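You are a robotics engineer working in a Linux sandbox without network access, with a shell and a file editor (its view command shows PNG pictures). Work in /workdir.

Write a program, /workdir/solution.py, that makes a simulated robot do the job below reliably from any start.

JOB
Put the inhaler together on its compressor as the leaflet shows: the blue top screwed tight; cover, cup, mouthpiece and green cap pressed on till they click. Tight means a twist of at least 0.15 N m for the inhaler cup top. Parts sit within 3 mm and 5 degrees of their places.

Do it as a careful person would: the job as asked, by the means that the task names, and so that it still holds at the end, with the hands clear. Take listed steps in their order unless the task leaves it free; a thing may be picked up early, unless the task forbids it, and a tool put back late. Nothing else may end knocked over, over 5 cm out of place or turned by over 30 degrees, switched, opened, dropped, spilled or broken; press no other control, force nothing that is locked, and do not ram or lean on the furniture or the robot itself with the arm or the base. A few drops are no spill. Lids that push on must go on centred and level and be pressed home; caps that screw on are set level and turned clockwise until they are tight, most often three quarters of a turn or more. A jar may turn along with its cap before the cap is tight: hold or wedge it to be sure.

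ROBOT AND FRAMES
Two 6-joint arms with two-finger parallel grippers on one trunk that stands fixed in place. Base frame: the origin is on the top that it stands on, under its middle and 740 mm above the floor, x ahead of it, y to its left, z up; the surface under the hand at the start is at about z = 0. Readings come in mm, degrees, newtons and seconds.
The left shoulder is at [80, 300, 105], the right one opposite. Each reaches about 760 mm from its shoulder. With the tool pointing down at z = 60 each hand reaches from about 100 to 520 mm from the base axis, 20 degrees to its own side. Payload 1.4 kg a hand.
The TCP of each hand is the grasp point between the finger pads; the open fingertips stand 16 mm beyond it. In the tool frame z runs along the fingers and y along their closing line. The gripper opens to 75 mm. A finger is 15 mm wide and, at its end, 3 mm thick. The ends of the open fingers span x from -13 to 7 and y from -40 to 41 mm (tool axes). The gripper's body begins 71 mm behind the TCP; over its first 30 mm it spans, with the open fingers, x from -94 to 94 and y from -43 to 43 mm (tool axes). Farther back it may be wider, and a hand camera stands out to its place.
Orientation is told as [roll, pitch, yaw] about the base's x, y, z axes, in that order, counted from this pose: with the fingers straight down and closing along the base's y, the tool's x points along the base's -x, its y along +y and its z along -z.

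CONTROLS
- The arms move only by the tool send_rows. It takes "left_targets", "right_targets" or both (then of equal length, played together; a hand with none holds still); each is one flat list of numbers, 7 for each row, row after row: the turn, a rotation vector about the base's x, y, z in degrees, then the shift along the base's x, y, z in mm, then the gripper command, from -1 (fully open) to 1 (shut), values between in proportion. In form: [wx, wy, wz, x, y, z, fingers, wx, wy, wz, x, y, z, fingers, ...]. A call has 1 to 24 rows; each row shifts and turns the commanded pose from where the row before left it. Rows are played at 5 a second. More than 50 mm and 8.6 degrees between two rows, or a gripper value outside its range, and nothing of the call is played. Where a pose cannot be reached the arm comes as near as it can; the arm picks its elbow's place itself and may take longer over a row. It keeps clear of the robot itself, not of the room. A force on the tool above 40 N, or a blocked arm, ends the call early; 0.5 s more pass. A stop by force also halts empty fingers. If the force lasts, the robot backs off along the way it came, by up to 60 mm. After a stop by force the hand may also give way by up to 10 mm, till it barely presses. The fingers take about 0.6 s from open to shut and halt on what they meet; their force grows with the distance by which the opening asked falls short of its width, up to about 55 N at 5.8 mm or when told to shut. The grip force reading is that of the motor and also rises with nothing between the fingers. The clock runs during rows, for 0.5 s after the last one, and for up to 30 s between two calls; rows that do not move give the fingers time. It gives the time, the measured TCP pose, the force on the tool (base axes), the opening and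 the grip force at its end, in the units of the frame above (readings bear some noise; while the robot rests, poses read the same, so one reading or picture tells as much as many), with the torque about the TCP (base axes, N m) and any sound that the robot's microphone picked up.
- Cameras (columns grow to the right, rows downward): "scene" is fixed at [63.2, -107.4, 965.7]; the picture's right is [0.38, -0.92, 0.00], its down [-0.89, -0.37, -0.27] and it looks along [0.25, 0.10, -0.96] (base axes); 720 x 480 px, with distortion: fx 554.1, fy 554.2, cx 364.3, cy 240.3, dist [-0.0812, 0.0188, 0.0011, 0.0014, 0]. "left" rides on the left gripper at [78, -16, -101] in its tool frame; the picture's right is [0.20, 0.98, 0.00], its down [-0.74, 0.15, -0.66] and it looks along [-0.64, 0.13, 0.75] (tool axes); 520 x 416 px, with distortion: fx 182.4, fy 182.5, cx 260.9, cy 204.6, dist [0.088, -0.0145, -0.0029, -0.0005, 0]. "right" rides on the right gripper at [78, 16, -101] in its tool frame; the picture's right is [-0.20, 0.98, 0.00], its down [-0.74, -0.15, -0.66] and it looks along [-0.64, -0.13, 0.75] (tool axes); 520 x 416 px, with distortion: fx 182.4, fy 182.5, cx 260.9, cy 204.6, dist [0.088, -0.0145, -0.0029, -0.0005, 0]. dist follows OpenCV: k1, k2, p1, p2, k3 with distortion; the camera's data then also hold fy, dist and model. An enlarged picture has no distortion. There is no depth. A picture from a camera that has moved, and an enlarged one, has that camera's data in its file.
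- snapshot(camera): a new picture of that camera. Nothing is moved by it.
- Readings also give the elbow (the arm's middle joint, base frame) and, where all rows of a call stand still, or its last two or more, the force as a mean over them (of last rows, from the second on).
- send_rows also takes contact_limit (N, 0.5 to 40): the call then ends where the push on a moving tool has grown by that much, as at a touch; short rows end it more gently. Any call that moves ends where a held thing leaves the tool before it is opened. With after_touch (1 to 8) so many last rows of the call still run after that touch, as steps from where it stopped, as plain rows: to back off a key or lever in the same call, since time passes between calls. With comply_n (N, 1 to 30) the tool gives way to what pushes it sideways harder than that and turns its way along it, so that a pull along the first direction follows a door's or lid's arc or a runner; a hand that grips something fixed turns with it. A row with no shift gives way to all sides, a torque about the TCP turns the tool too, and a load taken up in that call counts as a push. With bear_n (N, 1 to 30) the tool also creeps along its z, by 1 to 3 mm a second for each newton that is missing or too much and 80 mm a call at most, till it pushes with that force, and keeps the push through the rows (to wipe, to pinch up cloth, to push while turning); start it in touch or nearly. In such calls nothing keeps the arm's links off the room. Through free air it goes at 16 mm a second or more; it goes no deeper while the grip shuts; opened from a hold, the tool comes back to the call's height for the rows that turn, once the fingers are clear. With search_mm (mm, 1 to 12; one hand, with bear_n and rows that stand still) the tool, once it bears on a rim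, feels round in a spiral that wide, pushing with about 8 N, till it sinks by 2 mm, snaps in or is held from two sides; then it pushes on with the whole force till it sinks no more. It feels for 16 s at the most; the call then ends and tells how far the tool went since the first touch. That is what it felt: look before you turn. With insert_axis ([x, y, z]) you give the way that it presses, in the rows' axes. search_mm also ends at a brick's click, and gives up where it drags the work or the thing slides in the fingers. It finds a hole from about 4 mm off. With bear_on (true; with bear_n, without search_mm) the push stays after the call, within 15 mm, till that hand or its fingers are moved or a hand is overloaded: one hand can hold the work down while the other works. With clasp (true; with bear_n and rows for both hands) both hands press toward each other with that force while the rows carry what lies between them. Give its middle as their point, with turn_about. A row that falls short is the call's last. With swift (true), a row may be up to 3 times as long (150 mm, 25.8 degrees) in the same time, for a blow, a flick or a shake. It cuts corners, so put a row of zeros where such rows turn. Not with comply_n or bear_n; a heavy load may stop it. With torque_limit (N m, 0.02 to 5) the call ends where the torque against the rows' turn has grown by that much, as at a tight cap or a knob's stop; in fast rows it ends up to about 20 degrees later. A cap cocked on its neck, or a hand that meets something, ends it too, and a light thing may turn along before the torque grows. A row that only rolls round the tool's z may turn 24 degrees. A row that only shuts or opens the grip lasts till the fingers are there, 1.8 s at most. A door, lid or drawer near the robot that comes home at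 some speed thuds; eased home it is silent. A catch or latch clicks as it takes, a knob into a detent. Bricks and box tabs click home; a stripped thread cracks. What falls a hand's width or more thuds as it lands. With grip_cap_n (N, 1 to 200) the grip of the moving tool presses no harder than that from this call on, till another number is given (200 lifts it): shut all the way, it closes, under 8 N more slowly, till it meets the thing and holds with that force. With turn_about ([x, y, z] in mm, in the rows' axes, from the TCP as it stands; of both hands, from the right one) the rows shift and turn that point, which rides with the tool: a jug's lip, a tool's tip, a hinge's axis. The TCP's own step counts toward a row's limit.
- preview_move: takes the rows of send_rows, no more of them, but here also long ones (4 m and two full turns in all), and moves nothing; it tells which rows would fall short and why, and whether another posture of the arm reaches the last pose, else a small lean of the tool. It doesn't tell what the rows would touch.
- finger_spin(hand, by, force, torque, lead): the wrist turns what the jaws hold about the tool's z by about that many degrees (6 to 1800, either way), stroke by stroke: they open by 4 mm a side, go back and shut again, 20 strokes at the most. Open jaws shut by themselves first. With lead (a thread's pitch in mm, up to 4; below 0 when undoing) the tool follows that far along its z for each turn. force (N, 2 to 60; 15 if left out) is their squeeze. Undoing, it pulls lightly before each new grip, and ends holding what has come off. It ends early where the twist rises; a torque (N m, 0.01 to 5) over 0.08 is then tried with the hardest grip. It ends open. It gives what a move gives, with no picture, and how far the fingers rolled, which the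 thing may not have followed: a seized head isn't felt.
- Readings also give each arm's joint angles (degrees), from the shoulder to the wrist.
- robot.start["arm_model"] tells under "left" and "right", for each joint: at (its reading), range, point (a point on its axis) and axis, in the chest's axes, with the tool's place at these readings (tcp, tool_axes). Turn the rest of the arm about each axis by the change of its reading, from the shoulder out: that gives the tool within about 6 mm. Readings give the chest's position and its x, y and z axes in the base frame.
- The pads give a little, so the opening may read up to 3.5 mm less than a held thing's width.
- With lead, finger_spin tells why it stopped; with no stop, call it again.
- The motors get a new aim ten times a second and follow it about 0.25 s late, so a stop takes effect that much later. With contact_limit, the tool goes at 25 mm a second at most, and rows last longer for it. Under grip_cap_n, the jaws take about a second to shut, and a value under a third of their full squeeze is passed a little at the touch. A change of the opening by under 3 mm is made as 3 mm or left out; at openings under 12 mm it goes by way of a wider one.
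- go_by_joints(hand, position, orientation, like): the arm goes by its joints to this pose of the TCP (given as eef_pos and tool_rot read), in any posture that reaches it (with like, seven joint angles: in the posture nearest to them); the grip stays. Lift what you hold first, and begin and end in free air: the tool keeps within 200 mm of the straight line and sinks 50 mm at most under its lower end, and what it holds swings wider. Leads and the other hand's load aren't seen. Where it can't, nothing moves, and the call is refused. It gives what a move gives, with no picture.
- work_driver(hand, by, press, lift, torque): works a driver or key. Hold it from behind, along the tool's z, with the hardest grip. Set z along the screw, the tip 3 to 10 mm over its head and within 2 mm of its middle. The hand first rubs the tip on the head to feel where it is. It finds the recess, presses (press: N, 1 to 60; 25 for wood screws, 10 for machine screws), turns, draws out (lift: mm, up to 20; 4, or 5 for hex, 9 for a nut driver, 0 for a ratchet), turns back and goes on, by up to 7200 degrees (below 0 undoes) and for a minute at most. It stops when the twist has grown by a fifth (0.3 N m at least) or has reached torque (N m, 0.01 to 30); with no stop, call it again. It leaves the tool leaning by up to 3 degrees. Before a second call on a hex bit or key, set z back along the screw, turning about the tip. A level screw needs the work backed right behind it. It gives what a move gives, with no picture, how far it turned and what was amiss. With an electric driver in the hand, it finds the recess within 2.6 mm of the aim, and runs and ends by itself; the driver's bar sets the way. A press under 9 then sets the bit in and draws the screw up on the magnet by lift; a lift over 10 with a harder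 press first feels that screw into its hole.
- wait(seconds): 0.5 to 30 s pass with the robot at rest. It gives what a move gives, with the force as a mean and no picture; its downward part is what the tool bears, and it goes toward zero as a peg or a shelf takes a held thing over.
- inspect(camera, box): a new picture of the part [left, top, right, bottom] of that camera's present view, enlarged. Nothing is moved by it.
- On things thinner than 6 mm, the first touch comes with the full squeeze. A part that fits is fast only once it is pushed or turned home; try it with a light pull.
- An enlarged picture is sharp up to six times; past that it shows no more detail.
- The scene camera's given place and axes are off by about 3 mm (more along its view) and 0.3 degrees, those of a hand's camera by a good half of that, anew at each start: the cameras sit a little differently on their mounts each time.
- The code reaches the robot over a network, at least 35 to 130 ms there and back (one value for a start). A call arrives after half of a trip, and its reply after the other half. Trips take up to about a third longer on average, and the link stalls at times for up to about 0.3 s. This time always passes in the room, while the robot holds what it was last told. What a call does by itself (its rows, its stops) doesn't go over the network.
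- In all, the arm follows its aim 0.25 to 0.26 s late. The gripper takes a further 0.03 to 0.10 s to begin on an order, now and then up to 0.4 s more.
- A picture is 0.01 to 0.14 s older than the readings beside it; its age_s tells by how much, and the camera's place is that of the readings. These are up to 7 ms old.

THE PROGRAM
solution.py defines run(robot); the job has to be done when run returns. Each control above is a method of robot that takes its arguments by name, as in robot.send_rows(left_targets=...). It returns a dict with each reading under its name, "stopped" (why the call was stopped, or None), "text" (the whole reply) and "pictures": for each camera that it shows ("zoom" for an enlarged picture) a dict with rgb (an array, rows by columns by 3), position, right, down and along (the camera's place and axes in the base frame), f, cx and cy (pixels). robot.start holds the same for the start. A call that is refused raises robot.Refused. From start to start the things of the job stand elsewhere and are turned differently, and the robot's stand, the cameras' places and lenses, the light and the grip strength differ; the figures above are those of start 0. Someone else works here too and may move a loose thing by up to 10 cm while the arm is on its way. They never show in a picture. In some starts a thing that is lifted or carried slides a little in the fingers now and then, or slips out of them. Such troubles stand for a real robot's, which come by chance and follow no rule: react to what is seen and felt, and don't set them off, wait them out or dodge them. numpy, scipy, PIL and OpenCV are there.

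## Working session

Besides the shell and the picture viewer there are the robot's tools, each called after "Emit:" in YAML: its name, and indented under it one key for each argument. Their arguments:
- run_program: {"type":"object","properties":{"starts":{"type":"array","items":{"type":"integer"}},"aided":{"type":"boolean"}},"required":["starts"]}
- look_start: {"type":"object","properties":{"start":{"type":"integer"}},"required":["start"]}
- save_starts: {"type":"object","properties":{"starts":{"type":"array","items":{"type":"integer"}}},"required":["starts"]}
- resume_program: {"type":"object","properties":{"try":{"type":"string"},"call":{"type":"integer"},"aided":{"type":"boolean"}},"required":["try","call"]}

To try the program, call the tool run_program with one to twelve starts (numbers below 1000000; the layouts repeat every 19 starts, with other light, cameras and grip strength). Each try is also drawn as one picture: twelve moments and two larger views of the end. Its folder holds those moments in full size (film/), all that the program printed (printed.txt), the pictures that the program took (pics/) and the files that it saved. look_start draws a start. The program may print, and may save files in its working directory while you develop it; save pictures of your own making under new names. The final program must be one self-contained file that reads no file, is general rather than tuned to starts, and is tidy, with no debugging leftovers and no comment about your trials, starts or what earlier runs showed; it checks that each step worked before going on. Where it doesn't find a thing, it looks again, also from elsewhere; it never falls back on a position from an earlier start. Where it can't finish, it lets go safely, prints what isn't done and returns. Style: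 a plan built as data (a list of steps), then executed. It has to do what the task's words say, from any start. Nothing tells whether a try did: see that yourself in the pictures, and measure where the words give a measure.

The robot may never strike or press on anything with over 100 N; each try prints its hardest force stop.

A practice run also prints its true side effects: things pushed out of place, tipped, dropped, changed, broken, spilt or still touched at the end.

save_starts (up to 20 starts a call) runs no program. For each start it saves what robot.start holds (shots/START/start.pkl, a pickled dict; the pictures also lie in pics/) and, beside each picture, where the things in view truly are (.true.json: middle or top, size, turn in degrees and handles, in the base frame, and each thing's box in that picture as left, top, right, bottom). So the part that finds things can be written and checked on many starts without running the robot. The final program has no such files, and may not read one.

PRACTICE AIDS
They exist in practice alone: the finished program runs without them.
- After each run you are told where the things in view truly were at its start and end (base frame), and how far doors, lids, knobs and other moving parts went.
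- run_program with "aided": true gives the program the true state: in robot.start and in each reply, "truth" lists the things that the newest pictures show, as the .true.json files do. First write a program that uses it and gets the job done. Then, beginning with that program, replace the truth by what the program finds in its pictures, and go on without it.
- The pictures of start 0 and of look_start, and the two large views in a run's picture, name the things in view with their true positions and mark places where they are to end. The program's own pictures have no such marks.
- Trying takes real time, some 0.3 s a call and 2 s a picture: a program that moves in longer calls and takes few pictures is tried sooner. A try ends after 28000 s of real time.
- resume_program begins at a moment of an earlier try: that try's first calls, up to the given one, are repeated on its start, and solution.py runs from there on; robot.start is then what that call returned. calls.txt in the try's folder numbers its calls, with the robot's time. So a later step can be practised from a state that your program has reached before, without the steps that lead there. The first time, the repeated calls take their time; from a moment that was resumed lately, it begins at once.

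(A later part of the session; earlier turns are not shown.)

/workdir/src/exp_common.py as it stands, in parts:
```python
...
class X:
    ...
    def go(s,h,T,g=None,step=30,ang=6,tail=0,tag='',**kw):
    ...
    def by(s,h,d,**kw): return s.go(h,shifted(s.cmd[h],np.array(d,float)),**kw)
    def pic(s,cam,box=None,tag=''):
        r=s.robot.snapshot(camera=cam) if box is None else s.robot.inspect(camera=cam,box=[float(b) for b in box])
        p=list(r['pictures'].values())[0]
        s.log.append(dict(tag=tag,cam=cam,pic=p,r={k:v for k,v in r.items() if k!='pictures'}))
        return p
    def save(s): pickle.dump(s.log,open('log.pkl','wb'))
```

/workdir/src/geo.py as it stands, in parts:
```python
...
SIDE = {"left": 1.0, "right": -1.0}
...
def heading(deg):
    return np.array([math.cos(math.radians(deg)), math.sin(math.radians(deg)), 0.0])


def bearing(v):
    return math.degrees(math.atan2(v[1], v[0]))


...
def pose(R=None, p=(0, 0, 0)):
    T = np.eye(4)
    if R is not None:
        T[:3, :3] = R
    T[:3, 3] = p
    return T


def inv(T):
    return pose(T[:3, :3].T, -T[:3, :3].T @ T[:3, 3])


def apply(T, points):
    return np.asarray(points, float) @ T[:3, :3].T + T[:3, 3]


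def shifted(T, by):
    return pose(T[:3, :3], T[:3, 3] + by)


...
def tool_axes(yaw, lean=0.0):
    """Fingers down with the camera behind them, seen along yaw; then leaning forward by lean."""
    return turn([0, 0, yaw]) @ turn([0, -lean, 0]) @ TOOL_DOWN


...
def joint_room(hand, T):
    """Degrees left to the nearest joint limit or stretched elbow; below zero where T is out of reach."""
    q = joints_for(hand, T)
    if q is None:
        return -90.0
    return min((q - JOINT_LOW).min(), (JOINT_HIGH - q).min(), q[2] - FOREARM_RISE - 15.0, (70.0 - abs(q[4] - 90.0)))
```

```bash
cd /workdir; cut -c1-170 runs/003_start0/printed.txt | head -52; ls runs/003_start0 runs/003_start0/pics; cat > tools/mont.py <<'EOF'
import sys, numpy as np, cv2
out=sys.argv[1]; cols=int(sys.argv[2]); W=int(sys.argv[3]); fs=sys.argv[4:]
ims=[]
for f in fs:
    im=cv2.imread(f); s=W/im.shape[1]; im=cv2.resize(im,None,fx=s,fy=s,interpolation=cv2.INTER_AREA)
    cv2.putText(im,f.split('/')[-1][:-4],(4,14),0,0.45,(0,255,255),1); ims.append(im)
H=max(i.shape[0] for i in ims); rows=-(-len(ims)//cols)
M=np.zeros((rows*H,cols*W,3),np.uint8)
for k,im in enumerate(ims): M[k//cols*H:k//cols*H+im.shape[0],k%cols*W:k%cols*W+im.shape[1]]=im[:,:W]
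cv2.imwrite(out,M)
EOF
python3 tools/mont.py pics/a.png 3 520 $(ls runs/003_start0/pics/*.png | tail -n +4)
```

```text
zero           t=0.8 left pos [397.6 294.8 114.1] err [ 0.  -0.2 -0.1] rot [-0.   0.  -0.1] F [0.1, -0.5, -0.5] M [0.01, 0.02, 0.02] op 74.9 0.0 
zero           t=1.6 left pos [397.6 294.8 114.1] err [ 0.  -0.2 -0.1] rot [-0.   0.  -0.1] F [0.3, -0.1, 0.2] M [0.02, 0.02, 0.01] op 74.9 0.0 
zero           t=2.4 left pos [397.6 294.8 114.1] err [ 0.  -0.2 -0.1] rot [-0.   0.  -0.1] F [-0.1, -0.4, 0.8] M [-0.01, 0.03, -0.02] op 74.9 0.1 
t: 2.4
left_eef_pos: [397.6, 294.8, 114.1]
left_tool_rot: [-0.6, 0.7, 0.4]
left_contact_force: [-0.1, -0.4, 0.8]
left_mean force: [-0.32, 0.03, 0.03]
left_ft_torque: [-0.01, 0.03, -0.02]
left_opening: 74.9
left_finger_force: 0.1
left_joint angles: [0.5, 25.1, 0.0, 76.4, 79.2, 89.4, 0.9]
left_elbow: [191.9, 299.2, 344.1]
right_eef_pos: [398.7, -294.7, 121.9]
right_tool_rot: [0.6, 1.0, -0.2]
right_contact_force: [0.1, 0.5, 0.6]
right_mean force: [0.02, 0.18, 0.14]
right_ft_torque: [-0.01, -0.04, -0.01]
right_opening: 74.9
right_finger_force: 0.1
right_joint angles: [0.5, 25.9, 0.0, 73.6, 81.5, 89.4, 0.8]
right_elbow: [195.0, -298.8, 341.9]
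left joints allow a turn about the tool's z of: [120.0, -120.0]
chest position: [-0.2, 0.1, 104.8]
chest axes: [[1.0, 0.0, 0.0], [0.0, 1.0, 0.0], [0.0, 0.0, 1.0]]
dict_keys(['stopped', 'text', 't', 'left_eef_pos', 'left_tool_rot', 'left_contact_force', 'left_mean force', 'left_ft_torque', 'left_opening', 'left_finger_force', 'left_
up40           t=3.4 left pos [399.1 295.  151.2] err [ 1.5  0.  -3. ] rot [ 0.01 -1.3   0.  ] F [-4.9, 0.3, -3.4] M [-0.02, -0.08, 0.02] op 74.9 0.0 
zero           t=4.2 left pos [395.4 295.1 151.9] err [-2.2  0.1 -2.3] rot [ 0.  -0.4 -0. ] F [-6.3, -0.6, -3.3] M [0.03, -0.04, 0.03] op 74.9 0.0 
zero           t=5.8 left pos [395.5 295.1 152. ] err [-2.1  0.1 -2.2] rot [ 0.  -0.4 -0. ] F [-5.3, -0.8, -3.5] M [0.01, 0.01, -0.01] op 74.9 0.0 
go             t=8.4 left pos [295.1 118.9 145.6] err [-4.9 -1.1 -4.4] rot [-0.16  1.7   0.46] F [2.8, -2.3, 2.3] M [-0.02, 0.07, 0.02] op 74.9 0.0 
zero           t=9.2 left pos [297.5 117.6 146.4] err [-2.5 -2.4 -3.6] rot [-0.4   0.95  0.55] F [2.9, -2.7, 2.4] M [-0.01, 0.1, 0.04] op 74.9 0.2 
[1, 0, 0]      t=10.1 left pos [298.3 117.8 146.5] err [-3.7 -2.2 -3.5] rot [-0.41  0.82  0.5 ] F [1.6, -1.7, 1.5] M [0.01, 0.08, 0.02] op 74.9 0.0 
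[1, 0, 0]      t=10.9 left pos [299.7 117.8 146.6] err [-4.3 -2.2 -3.4] rot [-0.42  0.56  0.4 ] F [0.4, -1.4, 1.5] M [0.04, 0.13, 0.03] op 74.9 0.2 
[1, 0, 0]      t=11.7 left pos [301.2 118.3 146.9] err [-4.8 -1.7 -3.1] rot [-0.44  0.29  0.3 ] F [-0.3, -0.4, 1.3] M [0.01, 0.08, 0.03] op 74.9 0.1 
[1, 0, 0]      t=12.5 left pos [302.1 119.4 146.6] err [-5.9 -0.6 -3.4] rot [-0.38  0.23  0.35] F [-2.2, -0.6, 0.9] M [-0.01, 0.08, 0.04] op 74.9 0.1 
[1, 0, 0]      t=13.3 left pos [302.8 120.2 146.9] err [-7.2  0.2 -3.1] rot [-0.32  0.17  0.4 ] F [-1.7, 0.5, -0.5] M [0.02, 0.07, 0.02] op 74.9 0.1 
[-1, 0, 0]     t=14.1 left pos [302.7 120.1 146.9] err [-5.3  0.1 -3.1] rot [-0.32  0.17  0.4 ] F [-2.0, 0.6, 0.2] M [0.01, 0.07, 0.05] op 74.9 0.0 
[-1, 0, 0]     t=14.9 left pos [302.5 119.5 146.6] err [-3.5 -0.5 -3.4] rot [-0.32  0.17  0.2 ] F [-0.7, 1.0, -0.3] M [0.02, 0.05, 0.01] op 74.9 0.0 
[-1, 0, 0]     t=15.7 left pos [302.2 119.2 146.6] err [-1.8 -0.8 -3.4] rot [-0.32  0.17  0.2 ] F [1.3, -1.5, 1.7] M [0.02, 0.04, -0.01] op 74.9 0.1 
[-1, 0, 0]     t=16.5 left pos [302.1 119.2 146.6] err [ 0.1 -0.8 -3.4] rot [-0.32  0.17  0.1 ] F [2.3, -1.1, 1.8] M [0.01, 0.05, -0.02] op 74.9 0.0 
[-1, 0, 0]     t=17.3 left pos [301.  119.4 145.2] err [ 1.  -0.6 -4.8] rot [-0.1   0.39  0.1 ] F [3.4, -0.3, 2.3] M [-0.01, 0.03, -0.03] op 74.9 0.0 
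[0, 1, 0]      t=18.1 left pos [300.6 119.6 144.7] err [ 0.6 -2.4 -5.3] rot [-0.1   0.39  0.1 ] F [3.5, -1.4, 1.4] M [0.03, 0.06, 0.02] op 74.9 0.0 
[0, 1, 0]      t=18.9 left pos [300.1 121.4 144.9] err [ 0.1 -2.6 -5.1] rot [-0.18  0.32  0.2 ] F [2.7, -1.5, 1.9] M [-0.02, 0.0, 0.0] op 74.9 0.1 
[0, 1, 0]      t=19.8 left pos [300.  122.1 145.2] err [ 0.  -3.9 -4.8] rot [-0.18  0.32  0.3 ] F [2.5, -3.1, 1.6] M [0.0, 0.04, 0.04] op 74.9 0.1 
[0, 1, 0]      t=20.6 left pos [300.5 124.  145.5] err [ 0.5 -4.  -4.5] rot [-0.18  0.18  0.45] F [2.2, -2.8, 1.6] M [0.01, 0.02, 0.05] op 74.9 0.1 
[0, 1, 0]      t=21.4 left pos [301.1 125.  145.8] err [ 1.1 -5.  -4.2] rot [-0.19  0.05  0.5 ] F [2.2, -3.4, 2.1] M [0.02, -0.02, 0.07] op 74.9 0.0 
[0, -1, 0]     t=22.2 left pos [301.3 125.5 146. ] err [ 1.3 -2.5 -4. ] rot [-0.13 -0.01  0.55] F [3.1, -2.0, 1.4] M [0.01, 0.01, 0.02] op 74.9 0.0 
[0, -1, 0]     t=23.0 left pos [300.8 124.8 145.9] err [ 0.8 -1.2 -4.1] rot [-0.13 -0.01  0.35] F [1.1, -0.6, 0.1] M [-0.02, 0.01, 0.0] op 74.9 0.0 
[0, -1, 0]     t=23.8 left pos [300.4 124.2 146. ] err [ 0.4  0.2 -4. ] rot [-0.13 -0.01  0.25] F [1.1, 1.0, -0.4] M [0.03, 0.0, -0.02] op 74.9 0.1 
[0, -1, 0]     t=24.6 left pos [299.3 122.7 145.9] err [-0.7  0.7 -4.1] rot [-0.13 -0.01 -0.05] F [0.4, 1.1, 0.6] M [0.0, 0.02, -0.02] op 74.9 0.0 
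[0, -1, 0]     t=25.4 left pos [298.6 122.1 146.1] err [-1.4  2.1 -3.9] rot [-0.13 -0.01 -0.25] F [1.0, 1.3, 0.5] M [0.02, 0.04, -0.07] op 74.9 0.1 
[0, 0, 1]      t=26.2 left pos [298.3 121.7 146.1] err [-1.7  1.7 -5.9] rot [-0.13 -0.01 -0.35] F [0.3, 0.8, 0.2] M [0.0, -0.01, -0.03] op 74.9 0.1 
runs/003_start0:
calls.txt
film
film.png
log.pkl
pics
printed.txt
solution.py

runs/003_start0/pics:
000_left.json
000_left.png
000_right.json
000_right.png
000_scene.json
000_scene.png
045_left.json
045_left.png
046_scene.json
046_scene.png
048_right.json
048_right.png
049_scene.json
049_scene.png
050_left.json
050_left.png
052_right.json
052_right.png
053_left.json
053_left.png
054_zoom.json
054_zoom.png
055_zoom.json
055_zoom.png
```

View /workdir/pics/a.png

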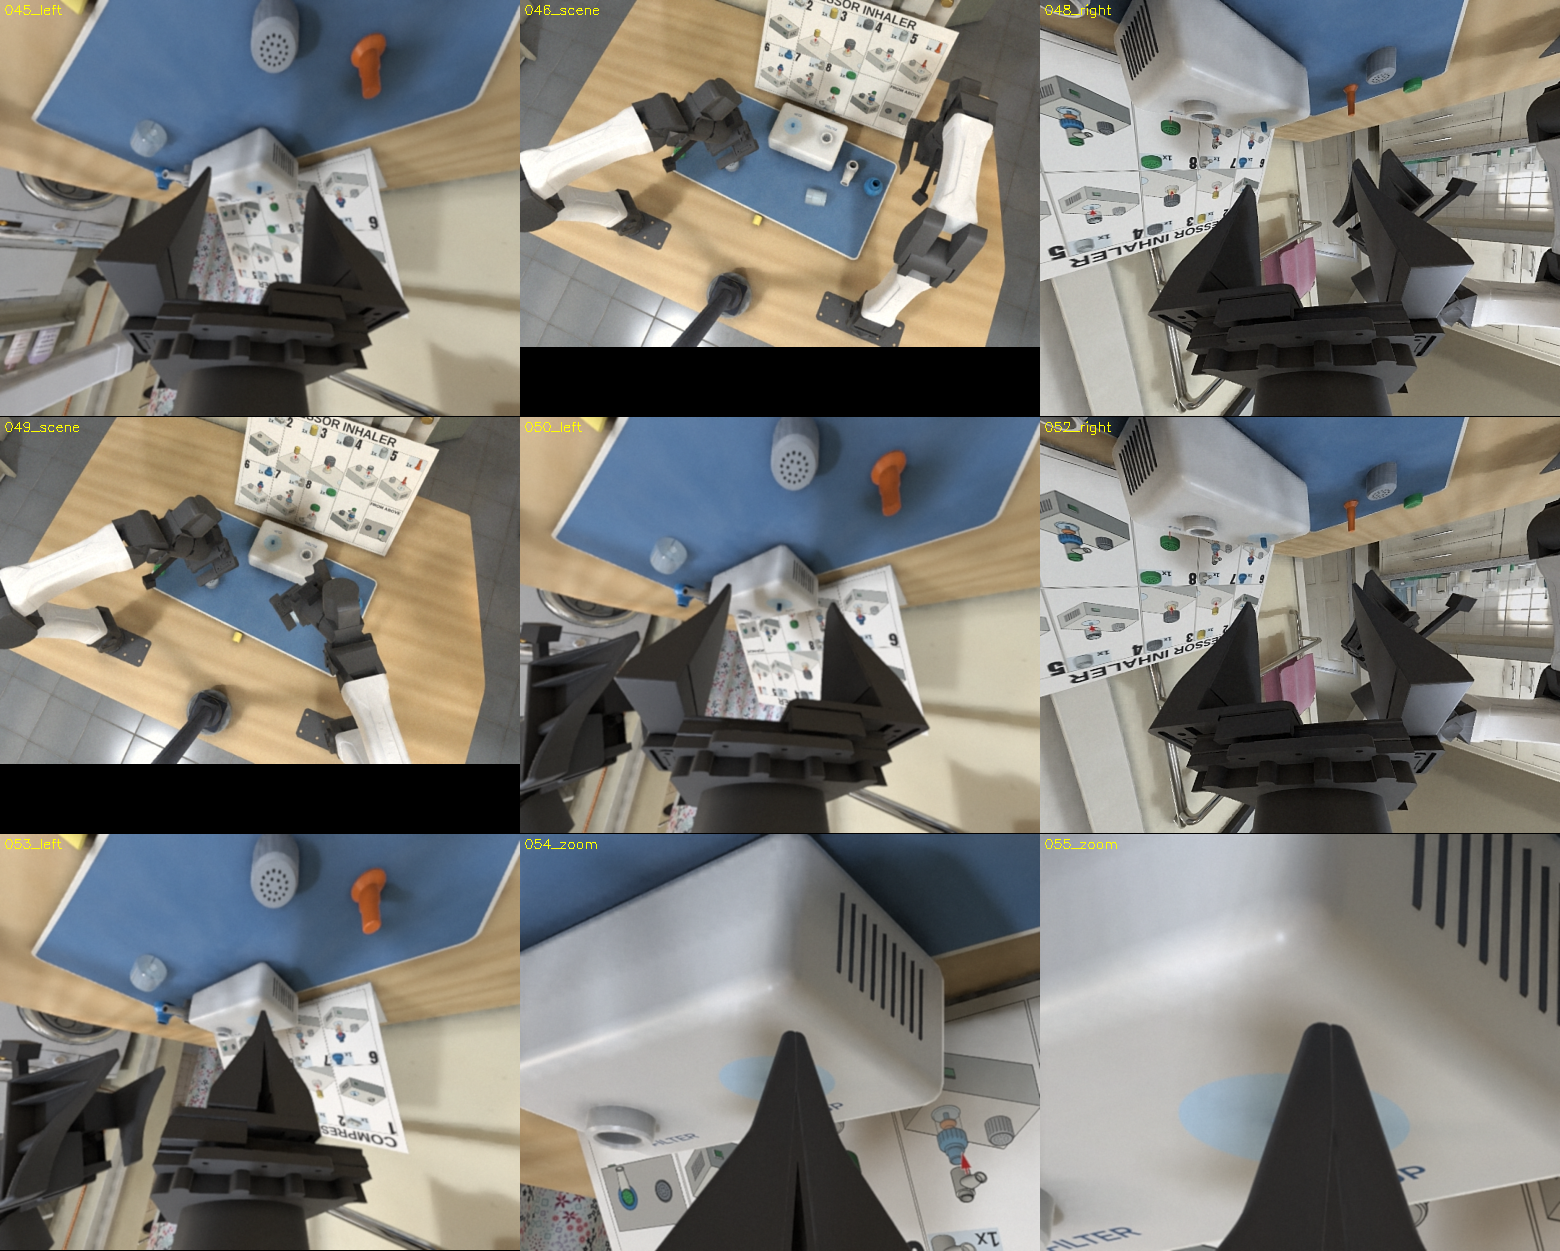

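```bash
cd /workdir
cat > src/view0.py <<'EOF'
class View:
    def __init__(self, pic):
        self.rgb = pic["rgb"]
        R = np.column_stack([pic["right"], pic["down"], pic["along"]])
        self.T = pose(Rotation.from_matrix(R).as_matrix(), pic["position"])
        self.f = np.array([pic["f"], pic.get("fy", pic["f"])], float)
        self.c = np.array([pic["cx"], pic["cy"]], float)
        self.dist = np.array(pic["dist"], float) if pic.get("dist") is not None else None

    def pixels(self, local):
        xy = local[..., :2] / np.maximum(local[..., 2:], 1.0)
        if self.dist is not None:
            k1, k2, p1, p2, k3 = self.dist
            x, y = xy[..., 0], xy[..., 1]
            r2 = np.minimum(x * x + y * y, 4.0)
            k = 1 + r2 * (k1 + r2 * (k2 + r2 * k3))
            xy = np.stack([x * k + 2 * p1 * x * y + p2 * (r2 + 2 * x * x),
                           y * k + p1 * (r2 + 2 * y * y) + 2 * p2 * x * y], -1)
        return xy * self.f + self.c

    def project(self, points):
        return self.pixels(apply(inv(self.T), points))
EOF
cat > src/e2.py <<'EOF'
def box(uv,z,W=520,H=416):
    w,h=W/z/2,H/z/2
    u=min(max(uv[0],w),W-w); v=min(max(uv[1],h),H-h)
    return [u-w,v-h,u+w,v+h]
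def run(robot):
    x=X(robot)
    tr={o['name']:o for o in robot.start['truth']}
    park={h:pose(tool_axes(70*s,10),(130,490*s,150)) for h,s in SIDE.items()}
    for h in SIDE: x.by(h,[-60,0,50]); x.go(h,park[h],tag='park')
    v=View(x.pic('scene',tag='parked'))
    for n,o in tr.items():
        if 'board' in n or 'leaf' in n: continue
        x.pic('scene',box(v.project(o['centre']),6 if 'compressor' not in n else 3.5,720,480),tag=n)
    for h,s in SIDE.items():
        sh=np.array([60,300*s,0])
        for n,o in tr.items():
            c=np.array(o['centre'])
            if 'board' in n or 'leaf' in n: continue
            if c[1]*s<-30: continue
            for dy,lean,up,back in ((-25,10,75,0),(0,25,95,30),(25,10,75,0)):
                yaw=bearing(c-sh)+dy
                T=pose(tool_axes(yaw,lean),c+[0,0,max(up,125-c[2]) if np.linalg.norm((c-tr['inhaler compressor']['centre'])[:2])<150 else up]+heading(yaw)*back)
                if 'compressor' in n: T=pose(tool_axes(yaw,lean+15),c+[0,0,110])
                if joint_room(h,T)<2: print('skip',n); continue
                x.go(h,T,tail=3,tag=n[-12:])
                v=View(x.pic(h,tag=n))
                x.pic(h,box(v.project(c),3 if 'compressor' not in n else 1.7),tag=n)
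            x.by(h,[0,0,30])
        x.go(h,shifted(park[h],[150,-150*s,30]))
        x.go(h,park[h],tag='park')
    x.save()
EOF
cat src/geo.py src/view0.py src/exp_common.py src/e2.py > solution.py
```

```text
(no output)
```

Emit:
run_program:
  starts: [0,17]
  aided: true

```text
start 0: the program ran to its end; ended at 118 s after 118 calls; force stops 0; side effects: none; picture: runs/004_start0/film.png
truly, at the start (base frame, mm): inhaler compressor middle [418.0, -25.0, 49.0], turned 89.0 degrees; felt air filter middle [185.0, 12.0, 9.0], turned -91.0 degrees; mist jet cone middle [352.0, 183.0, 31.0], turned -60.0 degrees; air filter cover middle [290.0, 127.0, 21.0], turned 45.0 degrees; inhaler medicine cup middle [286.0, -98.0, 27.0], turned -12.0 degrees; inhaler cup top middle [369.0, -220.0, 29.0], turned -138.0 degrees; inhaler mouthpiece middle [371.0, -152.0, 31.0], turned -94.0 degrees; air valve cap middle [265.0, 263.0, 15.0], turned 148.0 degrees; blue work board middle [335.0, 11.0, 11.0], turned -94.0 degrees; inhaler leaflet middle [614.0, -44.0, 133.0], turned -88.0 degrees
truly, at the end (base frame, mm): inhaler compressor middle [418.0, -25.0, 49.0], turned 89.0 degrees; felt air filter middle [185.0, 12.0, 9.0], turned -91.0 degrees; mist jet cone middle [352.0, 183.0, 31.0], turned -60.0 degrees; air filter cover middle [290.0, 127.0, 21.0], turned 45.0 degrees; inhaler medicine cup middle [286.0, -98.0, 27.0], turned -12.0 degrees; inhaler cup top middle [369.0, -220.0, 29.0], turned -138.0 degrees; inhaler mouthpiece middle [371.0, -152.0, 31.0], turned -94.0 degrees; air valve cap middle [265.0, 263.0, 15.0], turned 148.0 degrees
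truly, parts that move: left sliding door slides from 0 (shut) to 519 (open) mm: 519 at the start, 519 to 519 on the way, 519 at the end
0.08, 0.02, -0.05] op 74.9 0.0 
t air filter   t=81.3 right pos [189.5  10.7  83.7] err [ 4.5 -1.3 -0.3] rot [ 0.63 -0.56 -0.87] F [-1.3, -2.7, -0.8] M [0.02, -0.07, -0.06] op 74.9 0.0 
               t=82.4 right pos [191.2  16.8 112.9] err [ 6.2  4.8 -1.1] rot [ 1.55 -0.91 -0.75] F [-0.4, -2.6, -1.4] M [0.03, -0.07, -0.04] op 74.9 0.0 
medicine cup   t=86.2 right pos [285.2 -96.3 100.2] err [-0.8  1.7 -1.8] rot [-0.27  0.86  1.01] F [3.4, 4.3, 1.8] M [-0.03, 0.04, 0.02] op 74.9 0.1 
medicine cup   t=88.6 right pos [312.2 -79.7 122. ] err [ 3.83 -1.69  0.  ] rot [-0.8   0.23 -1.1 ] F [3.2, 1.9, 2.0] M [-0.02, 0.0, -0.02] op 74.9 0.0 
medicine cup   t=91.0 right pos [288.6 -99.8 102.5] err [ 2.6 -1.8  0.5] rot [-0.   -0.75 -0.81] F [-2.4, -3.4, -2.1] M [0.0, -0.09, -0.08] op 74.9 0.1 
               t=92.0 right pos [294.6 -94.6 131.8] err [ 8.6  3.4 -0.2] rot [ 1.14 -1.89 -0.74] F [-1.8, -1.8, -1.3] M [0.0, -0.08, -0.01] op 74.9 0.1 
aler cup top   t=95.9 right pos [ 365.7 -217.4  106.6] err [-3.3  2.6  2.6] rot [0.44 0.23 1.05] F [-3.0, -0.4, 0.5] M [0.02, 0.08, 0.02] op 74.9 0.0 
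aler cup top   t=98.3 right pos [ 399.4 -213.8  122.5] err [ 1.36 -1.32 -1.5 ] rot [-0.2   0.78 -0.72] F [2.9, 2.0, 2.3] M [-0.01, 0.1, -0.02] op 74.9 0.1 
aler cup top   t=100.7 right pos [ 369.6 -222.5  104.8] err [ 0.6 -2.5  0.8] rot [ 0.01 -0.64 -0.89] F [-3.6, -1.2, -1.3] M [-0.02, -0.08, -0.06] op 74.9 0.0 
               t=101.7 right pos [ 376.7 -220.8  136.2] err [ 7.7 -0.8  2.2] rot [ 0.44 -2.09 -0.91] F [-2.6, -1.2, -0.7] M [-0.02, -0.07, -0.03] op 74.9 0.0 
r mouthpiece   t=104.3 right pos [ 368.9 -155.   126.1] err [-2.1 -3.   1.1] rot [0.49 0.   0.34] F [-3.9, -2.9, -1.8] M [0.05, 0.02, 0.03] op 74.9 0.1 
r mouthpiece   t=106.8 right pos [ 400.3 -141.2  121.8] err [ 2.21 -2.09 -4.2 ] rot [-0.92  1.11 -1.01] F [5.1, 1.0, 1.3] M [-0.04, 0.05, -0.03] op 74.9 0.0 
r mouthpiece   t=109.2 right pos [ 373.4 -154.   126.6] err [ 2.4 -2.   1.6] rot [ 0.16 -0.9  -0.96] F [-2.4, -3.0, -1.1] M [0.03, -0.07, -0.07] op 74.9 0.1 
               t=110.2 right pos [ 377.7 -150.1  156.8] err [6.7 1.9 1.8] rot [ 0.94 -2.31 -0.58] F [-2.7, -1.5, -2.0] M [0.0, -0.03, 0.0] op 74.9 0.0 
               t=115.2 right pos [ 287.6 -339.8  181.7] err [7.6 0.2 1.7] rot [-0.04 -0.75  1.72] F [4.0, 0.5, 2.0] M [0.04, -0.05, 0.01] op 74.9 0.1 
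park           t=117.5 right pos [ 129.4 -488.1  150.2] err [-0.6  1.9  0.2] rot [-0.1   0.59 -1.7 ] F [1.3, 1.2, 0.5] M [0.07, 0.04, -0.05] op 74.9 0.0

start 17: the program ran to its end; ended at 108 s after 108 calls; force stops 0; side effects: none; picture: runs/004_start17/film.png
truly, at the start (base frame, mm): inhaler compressor middle [337.0, 4.0, 49.0], turned -92.0 degrees; felt air filter middle [250.0, 157.0, 19.0], turned -76.0 degrees; mist jet cone middle [465.0, -86.0, 31.0], turned 66.0 degrees; air filter cover middle [317.0, 132.0, 21.0], turned 61.0 degrees; inhaler medicine cup middle [249.0, -127.0, 27.0], turned 72.0 degrees; inhaler cup top middle [366.0, -256.0, 29.0], turned 167.0 degrees; inhaler mouthpiece middle [319.0, -164.0, 20.0], turned -153.0 degrees; air valve cap middle [229.0, 347.0, 7.0], turned -10.0 degrees; blue work board middle [337.0, 4.0, 11.0], turned -92.0 degrees; inhaler leaflet middle [612.0, -39.0, 133.0], turned -92.0 degrees
truly, at the end (base frame, mm): inhaler compressor middle [337.0, 4.0, 49.0], turned -92.0 degrees; felt air filter middle [250.0, 157.0, 19.0], turned -76.0 degrees; mist jet cone middle [465.0, -86.0, 31.0], turned 66.0 degrees; air filter cover middle [317.0, 132.0, 21.0], turned 61.0 degrees; inhaler medicine cup middle [253.0, -128.0, 27.0], turned -16.0 degrees; inhaler cup top middle [366.0, -256.0, 29.0], turned 167.0 degrees; inhaler mouthpiece middle [319.0, -164.0, 20.0], turned -153.0 degrees; air valve cap middle [229.0, 347.0, 7.0], turned -10.0 degrees
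truly, parts that move: left sliding door slides from 0 (shut) to 519 (open) mm: 519 at the start, 519 to 519 on the way, 519 at the end
[469.3 -88.8 107. ] err [ 4.3 -2.8  1. ] rot [ 0.21 -1.03 -0.98] F [-6.5, -4.3, -2.8] M [0.01, -0.05, -0.06] op 75.0 0.0 
               t=73.1 right pos [472.2 -87.4 125.9] err [  7.2  -1.4 -10.1] rot [ 0.87 -2.15 -0.88] F [-7.1, -3.8, -3.0] M [0.01, -0.05, -0.04] op 75.0 0.0 
medicine cup   t=75.9 right pos [ 252.4 -126.6   83.9] err [  3.4   0.4 -18.1] rot [-0.03  0.41  0.45] F [3.4, 2.5, 0.4] M [-0.03, 0.03, 0.09] op 75.0 0.1 
medicine cup   t=78.3 right pos [ 277.  -108.2  103.7] err [  5.87  -1.46 -18.3 ] rot [-0.47 -0.02 -0.84] F [2.3, 1.4, 1.8] M [-0.04, -0.01, -0.03] op 75.0 0.1 
medicine cup   t=80.9 right pos [ 253.1 -130.2   82.3] err [  4.1  -3.2 -19.7] rot [ 0.22 -0.52 -0.74] F [-1.9, -2.4, -1.3] M [-0.05, -0.06, -0.05] op 75.0 0.0 
               t=81.9 right pos [ 257.5 -126.6  109.9] err [  8.5   0.4 -22.1] rot [ 0.75 -1.06 -0.7 ] F [0.1, 0.0, -0.5] M [-0.03, -0.05, -0.06] op 75.0 0.0 
aler cup top   t=86.2 right pos [ 364.6 -254.8   84.3] err [ -1.4   1.2 -19.7] rot [0.12 0.07 1.03] F [-3.1, -1.1, -0.7] M [0.0, 0.02, 0.07] op 75.0 0.1 
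aler cup top   t=88.6 right pos [ 400.9 -253.   102.8] err [  5.21  -1.27 -21.2 ] rot [-0.44  0.55 -0.95] F [4.0, 0.7, 1.2] M [-0.04, 0.02, -0.05] op 75.0 0.0 
aler cup top   t=91.1 right pos [ 367.3 -260.3   84.2] err [  1.3  -4.3 -19.8] rot [-0.33 -0.57 -0.89] F [-3.5, -1.5, -1.9] M [-0.03, -0.03, -0.03] op 75.0 0.0 
               t=92.1 right pos [ 374.2 -258.8  112.5] err [  8.2  -2.8 -21.5] rot [-0.12 -1.63 -0.77] F [-1.8, -1.4, -0.3] M [0.0, -0.02, -0.05] op 75.0 0.2 
r mouthpiece   t=94.6 right pos [ 321.9 -163.6   73.6] err [  2.9   0.4 -21.4] rot [0.26 0.71 0.65] F [3.4, 1.4, 1.6] M [-0.03, 0.05, 0.08] op 75.0 0.1 
r mouthpiece   t=97.0 right pos [ 350.8 -151.7   94.7] err [  5.24  -1.65 -20.3 ] rot [-0.55  0.28 -1.07] F [4.2, 1.2, 0.9] M [-0.02, 0.01, -0.05] op 75.0 0.1 
r mouthpiece   t=99.5 right pos [ 322.1 -168.3   74.6] err [  3.1  -4.3 -20.4] rot [ 0.23 -0.68 -0.98] F [-3.0, -2.5, -2.0] M [-0.07, -0.06, -0.04] op 75.0 0.0 
               t=100.5 right pos [ 330.  -164.7  104.4] err [ 11.   -0.7 -20.6] rot [ 0.73 -1.68 -0.97] F [-1.2, -1.9, -1.4] M [-0.02, -0.04, -0.05] op 75.0 0.1 
               t=105.4 right pos [ 282.5 -337.7  153.2] err [  2.5   2.3 -26.8] rot [0.13 0.79 1.88] F [0.1, -0.4, -2.0] M [0.04, -0.04, 0.04] op 75.0 0.1 
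park           t=107.6 right pos [ 131.2 -488.8  132.3] err [  1.2   1.2 -17.7] rot [-0.7   0.49 -1.92] F [-0.5, 1.6, 0.3] M [0.03, 0.05, -0.07] op 75.0 0.1
```

```bash
cd /workdir; cut -c1-150 runs/004_start17/printed.txt | sed -n 24,36p; python3 - <<'EOF'
import pickle
for s in (0,17):
    L=pickle.load(open(f'runs/004_start{s}/log.pkl','rb'))
    print([(i,l['cam'][0],l['tag'][-6:]) for i,l in enumerate(L) if 'dist' not in l['pic']])
    print([ (i,[ (o['centre'],o['yaw']) for o in l['r']['truth'] if 'medic' in o['name']]) for i,l in enumerate(L) if 'dist' in l['pic'] and l['cam']=='right'] if s==17 else '')
EOF
cat > tools/lm.py <<'EOF'
import sys, pickle, numpy as np, cv2
run,out,cols,W=sys.argv[1],sys.argv[2],int(sys.argv[3]),int(sys.argv[4])
L=pickle.load(open(f'runs/{run}/log.pkl','rb')); ims=[]
for i in map(int,sys.argv[5:]):
    im=L[i]['pic']['rgb'][...,::-1].copy()
    if L[i]['cam']!='scene': im=im[::-1,::-1].copy()
    s=W/im.shape[1]; im=cv2.resize(im,None,fx=s,fy=s,interpolation=cv2.INTER_AREA if s<1 else cv2.INTER_CUBIC)
    cv2.putText(im,str(i),(4,14),0,0.45,(0,255,255),1); ims.append(im)
H=max(i.shape[0] for i in ims); rows=-(-len(ims)//cols)
M=np.zeros((rows*H,cols*W,3),np.uint8)
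for k,im in enumerate(ims): M[k//cols*H:k//cols*H+im.shape[0],k%cols*W:k%cols*W+im.shape[1]]=im[:,:W]
cv2.imwrite(out,M)
EOF
```

```text
r compressor   t=59.9 right pos [340.5   5.2 149.9] err [ 3.5  1.2 -9.1] rot [-0.89  0.81 -0.26] F [2.9, 3.5, 1.3] M [-0.04, 0.02, -0.06] op 75.0 0.0 
r compressor   t=62.4 right pos [339.3   3.3 156.2] err [ 2.3 -0.7 -2.8] rot [ 0.15 -0.52 -0.57] F [-2.4, -1.5, -1.9] M [0.03, -0.04, -0.06] op 75.0 0
               t=63.5 right pos [344.2   7.4 191.3] err [7.2 3.4 2.3] rot [ 1.74 -2.14 -0.51] F [-3.2, -2.1, -1.9] M [-0.01, -0.05, -0.07] op 75.0 0.0
ist jet cone   t=67.1 right pos [468.  -83.9 107.1] err [3.  2.1 1.1] rot [ 1.03 -0.74  0.83] F [-6.2, -2.8, -2.0] M [0.06, 0.0, 0.05] op 75.0 0.1 
ist jet cone   t=69.6 right pos [497.4 -74.4 111.7] err [  5.88  -2.42 -14.3 ] rot [-0.81  1.16 -0.83] F [6.9, 3.3, 2.1] M [-0.05, 0.08, -0.04] op 75.
ist jet cone   t=72.0 right pos [469.3 -88.8 107. ] err [ 4.3 -2.8  1. ] rot [ 0.21 -1.03 -0.98] F [-6.5, -4.3, -2.8] M [0.01, -0.05, -0.06] op 75.0 0
               t=73.1 right pos [472.2 -87.4 125.9] err [  7.2  -1.4 -10.1] rot [ 0.87 -2.15 -0.88] F [-7.1, -3.8, -3.0] M [0.01, -0.05, -0.04] op 75.
medicine cup   t=75.9 right pos [ 252.4 -126.6   83.9] err [  3.4   0.4 -18.1] rot [-0.03  0.41  0.45] F [3.4, 2.5, 0.4] M [-0.03, 0.03, 0.09] op 75.0
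medicine cup   t=78.3 right pos [ 277.  -108.2  103.7] err [  5.87  -1.46 -18.3 ] rot [-0.47 -0.02 -0.84] F [2.3, 1.4, 1.8] M [-0.04, -0.01, -0.03] op
medicine cup   t=80.9 right pos [ 253.1 -130.2   82.3] err [  4.1  -3.2 -19.7] rot [ 0.22 -0.52 -0.74] F [-1.9, -2.4, -1.3] M [-0.05, -0.06, -0.05] op
               t=81.9 right pos [ 257.5 -126.6  109.9] err [  8.5   0.4 -22.1] rot [ 0.75 -1.06 -0.7 ] F [0.1, 0.0, -0.5] M [-0.03, -0.05, -0.06] op 7
aler cup top   t=86.2 right pos [ 364.6 -254.8   84.3] err [ -1.4   1.2 -19.7] rot [0.12 0.07 1.03] F [-3.1, -1.1, -0.7] M [0.0, 0.02, 0.07] op 75.0 0
aler cup top   t=88.6 right pos [ 400.9 -253.   102.8] err [  5.21  -1.27 -21.2 ] rot [-0.44  0.55 -0.95] F [4.0, 0.7, 1.2] M [-0.04, 0.02, -0.05] op 
[(1, 's', 'ressor'), (2, 's', 'filter'), (3, 's', 't cone'), (4, 's', ' cover'), (5, 's', 'ne cup'), (6, 's', 'up top'), (7, 's', 'hpiece'), (8, 's', 've cap'), (10, 'l', 'ressor'), (12, 'l', 'ressor'), (14, 'l', 'ressor'), (16, 'l', 'filter'), (18, 'l', 'filter'), (20, 'l', 'filter'), (22, 'l', 't cone'), (24, 'l', 't cone'), (26, 'l', 't cone'), (28, 'l', ' cover'), (30, 'l', ' cover'), (32, 'l', ' cover'), (34, 'l', 've cap'), (36, 'l', 've cap'), (38, 'l', 've cap'), (40, 'r', 'ressor'), (42, 'r', 'ressor'), (44, 'r', 'ressor'), (46, 'r', 'filter'), (48, 'r', 'filter'), (50, 'r', 'filter'), (52, 'r', 'ne cup'), (54, 'r', 'ne cup'), (56, 'r', 'ne cup'), (58, 'r', 'up top'), (60, 'r', 'up top'), (62, 'r', 'up top'), (64, 'r', 'hpiece'), (66, 'r', 'hpiece'), (68, 'r', 'hpiece')]

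[(1, 's', 'ressor'), (2, 's', 'filter'), (3, 's', 't cone'), (4, 's', ' cover'), (5, 's', 'ne cup'), (6, 's', 'up top'), (7, 's', 'hpiece'), (8, 's', 've cap'), (10, 'l', 'ressor'), (12, 'l', 'ressor'), (14, 'l', 'ressor'), (16, 'l', 'filter'), (18, 'l', 'filter'), (20, 'l', 'filter'), (22, 'l', ' cover'), (24, 'l', ' cover'), (26, 'l', ' cover'), (28, 'l', 've cap'), (30, 'l', 've cap'), (32, 'l', 've cap'), (34, 'r', 'ressor'), (36, 'r', 'ressor'), (38, 'r', 'ressor'), (40, 'r', 't cone'), (42, 'r', 't cone'), (44, 'r', 't cone'), (46, 'r', 'ne cup'), (48, 'r', 'ne cup'), (50, 'r', 'ne cup'), (52, 'r', 'up top'), (54, 'r', 'up top'), (56, 'r', 'up top'), (58, 'r', 'hpiece'), (60, 'r', 'hpiece'), (62, 'r', 'hpiece')]
[(33, [([249.0, -127.0, 27.0], 72.0)]), (35, [([249.0, -127.0, 27.0], 72.0)]), (37, [([249.0, -127.0, 27.0], 72.0)]), (39, [([249.0, -127.0, 27.0], 72.0)]), (41, [([249.0, -127.0, 27.0], 72.0)]), (43, [([249.0, -127.0, 27.0], 72.0)]), (45, [([253.0, -128.0, 27.0], -16.0)]), (47, [([253.0, -128.0, 27.0], -16.0)]), (49, [([253.0, -128.0, 27.0], -16.0)]), (51, [([253.0, -128.0, 27.0], -16.0)]), (53, [([253.0, -128.0, 27.0], -16.0)]), (55, [([253.0, -128.0, 27.0], -16.0)]), (57, [([253.0, -128.0, 27.0], -16.0)]), (59, [([253.0, -128.0, 27.0], -16.0)]), (61, [([253.0, -128.0, 27.0], -16.0)])]
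```

```bash
cd /workdir; python3 tools/lm.py 004_start0 pics/a.png 3 520 16 18 24 28 30 36 52 54 56 58 60 64;  python3 tools/lm.py 004_start17 pics/b.png 3 520 10 12 36 46 48 50 58 60 62
```

```text
(no output)
```

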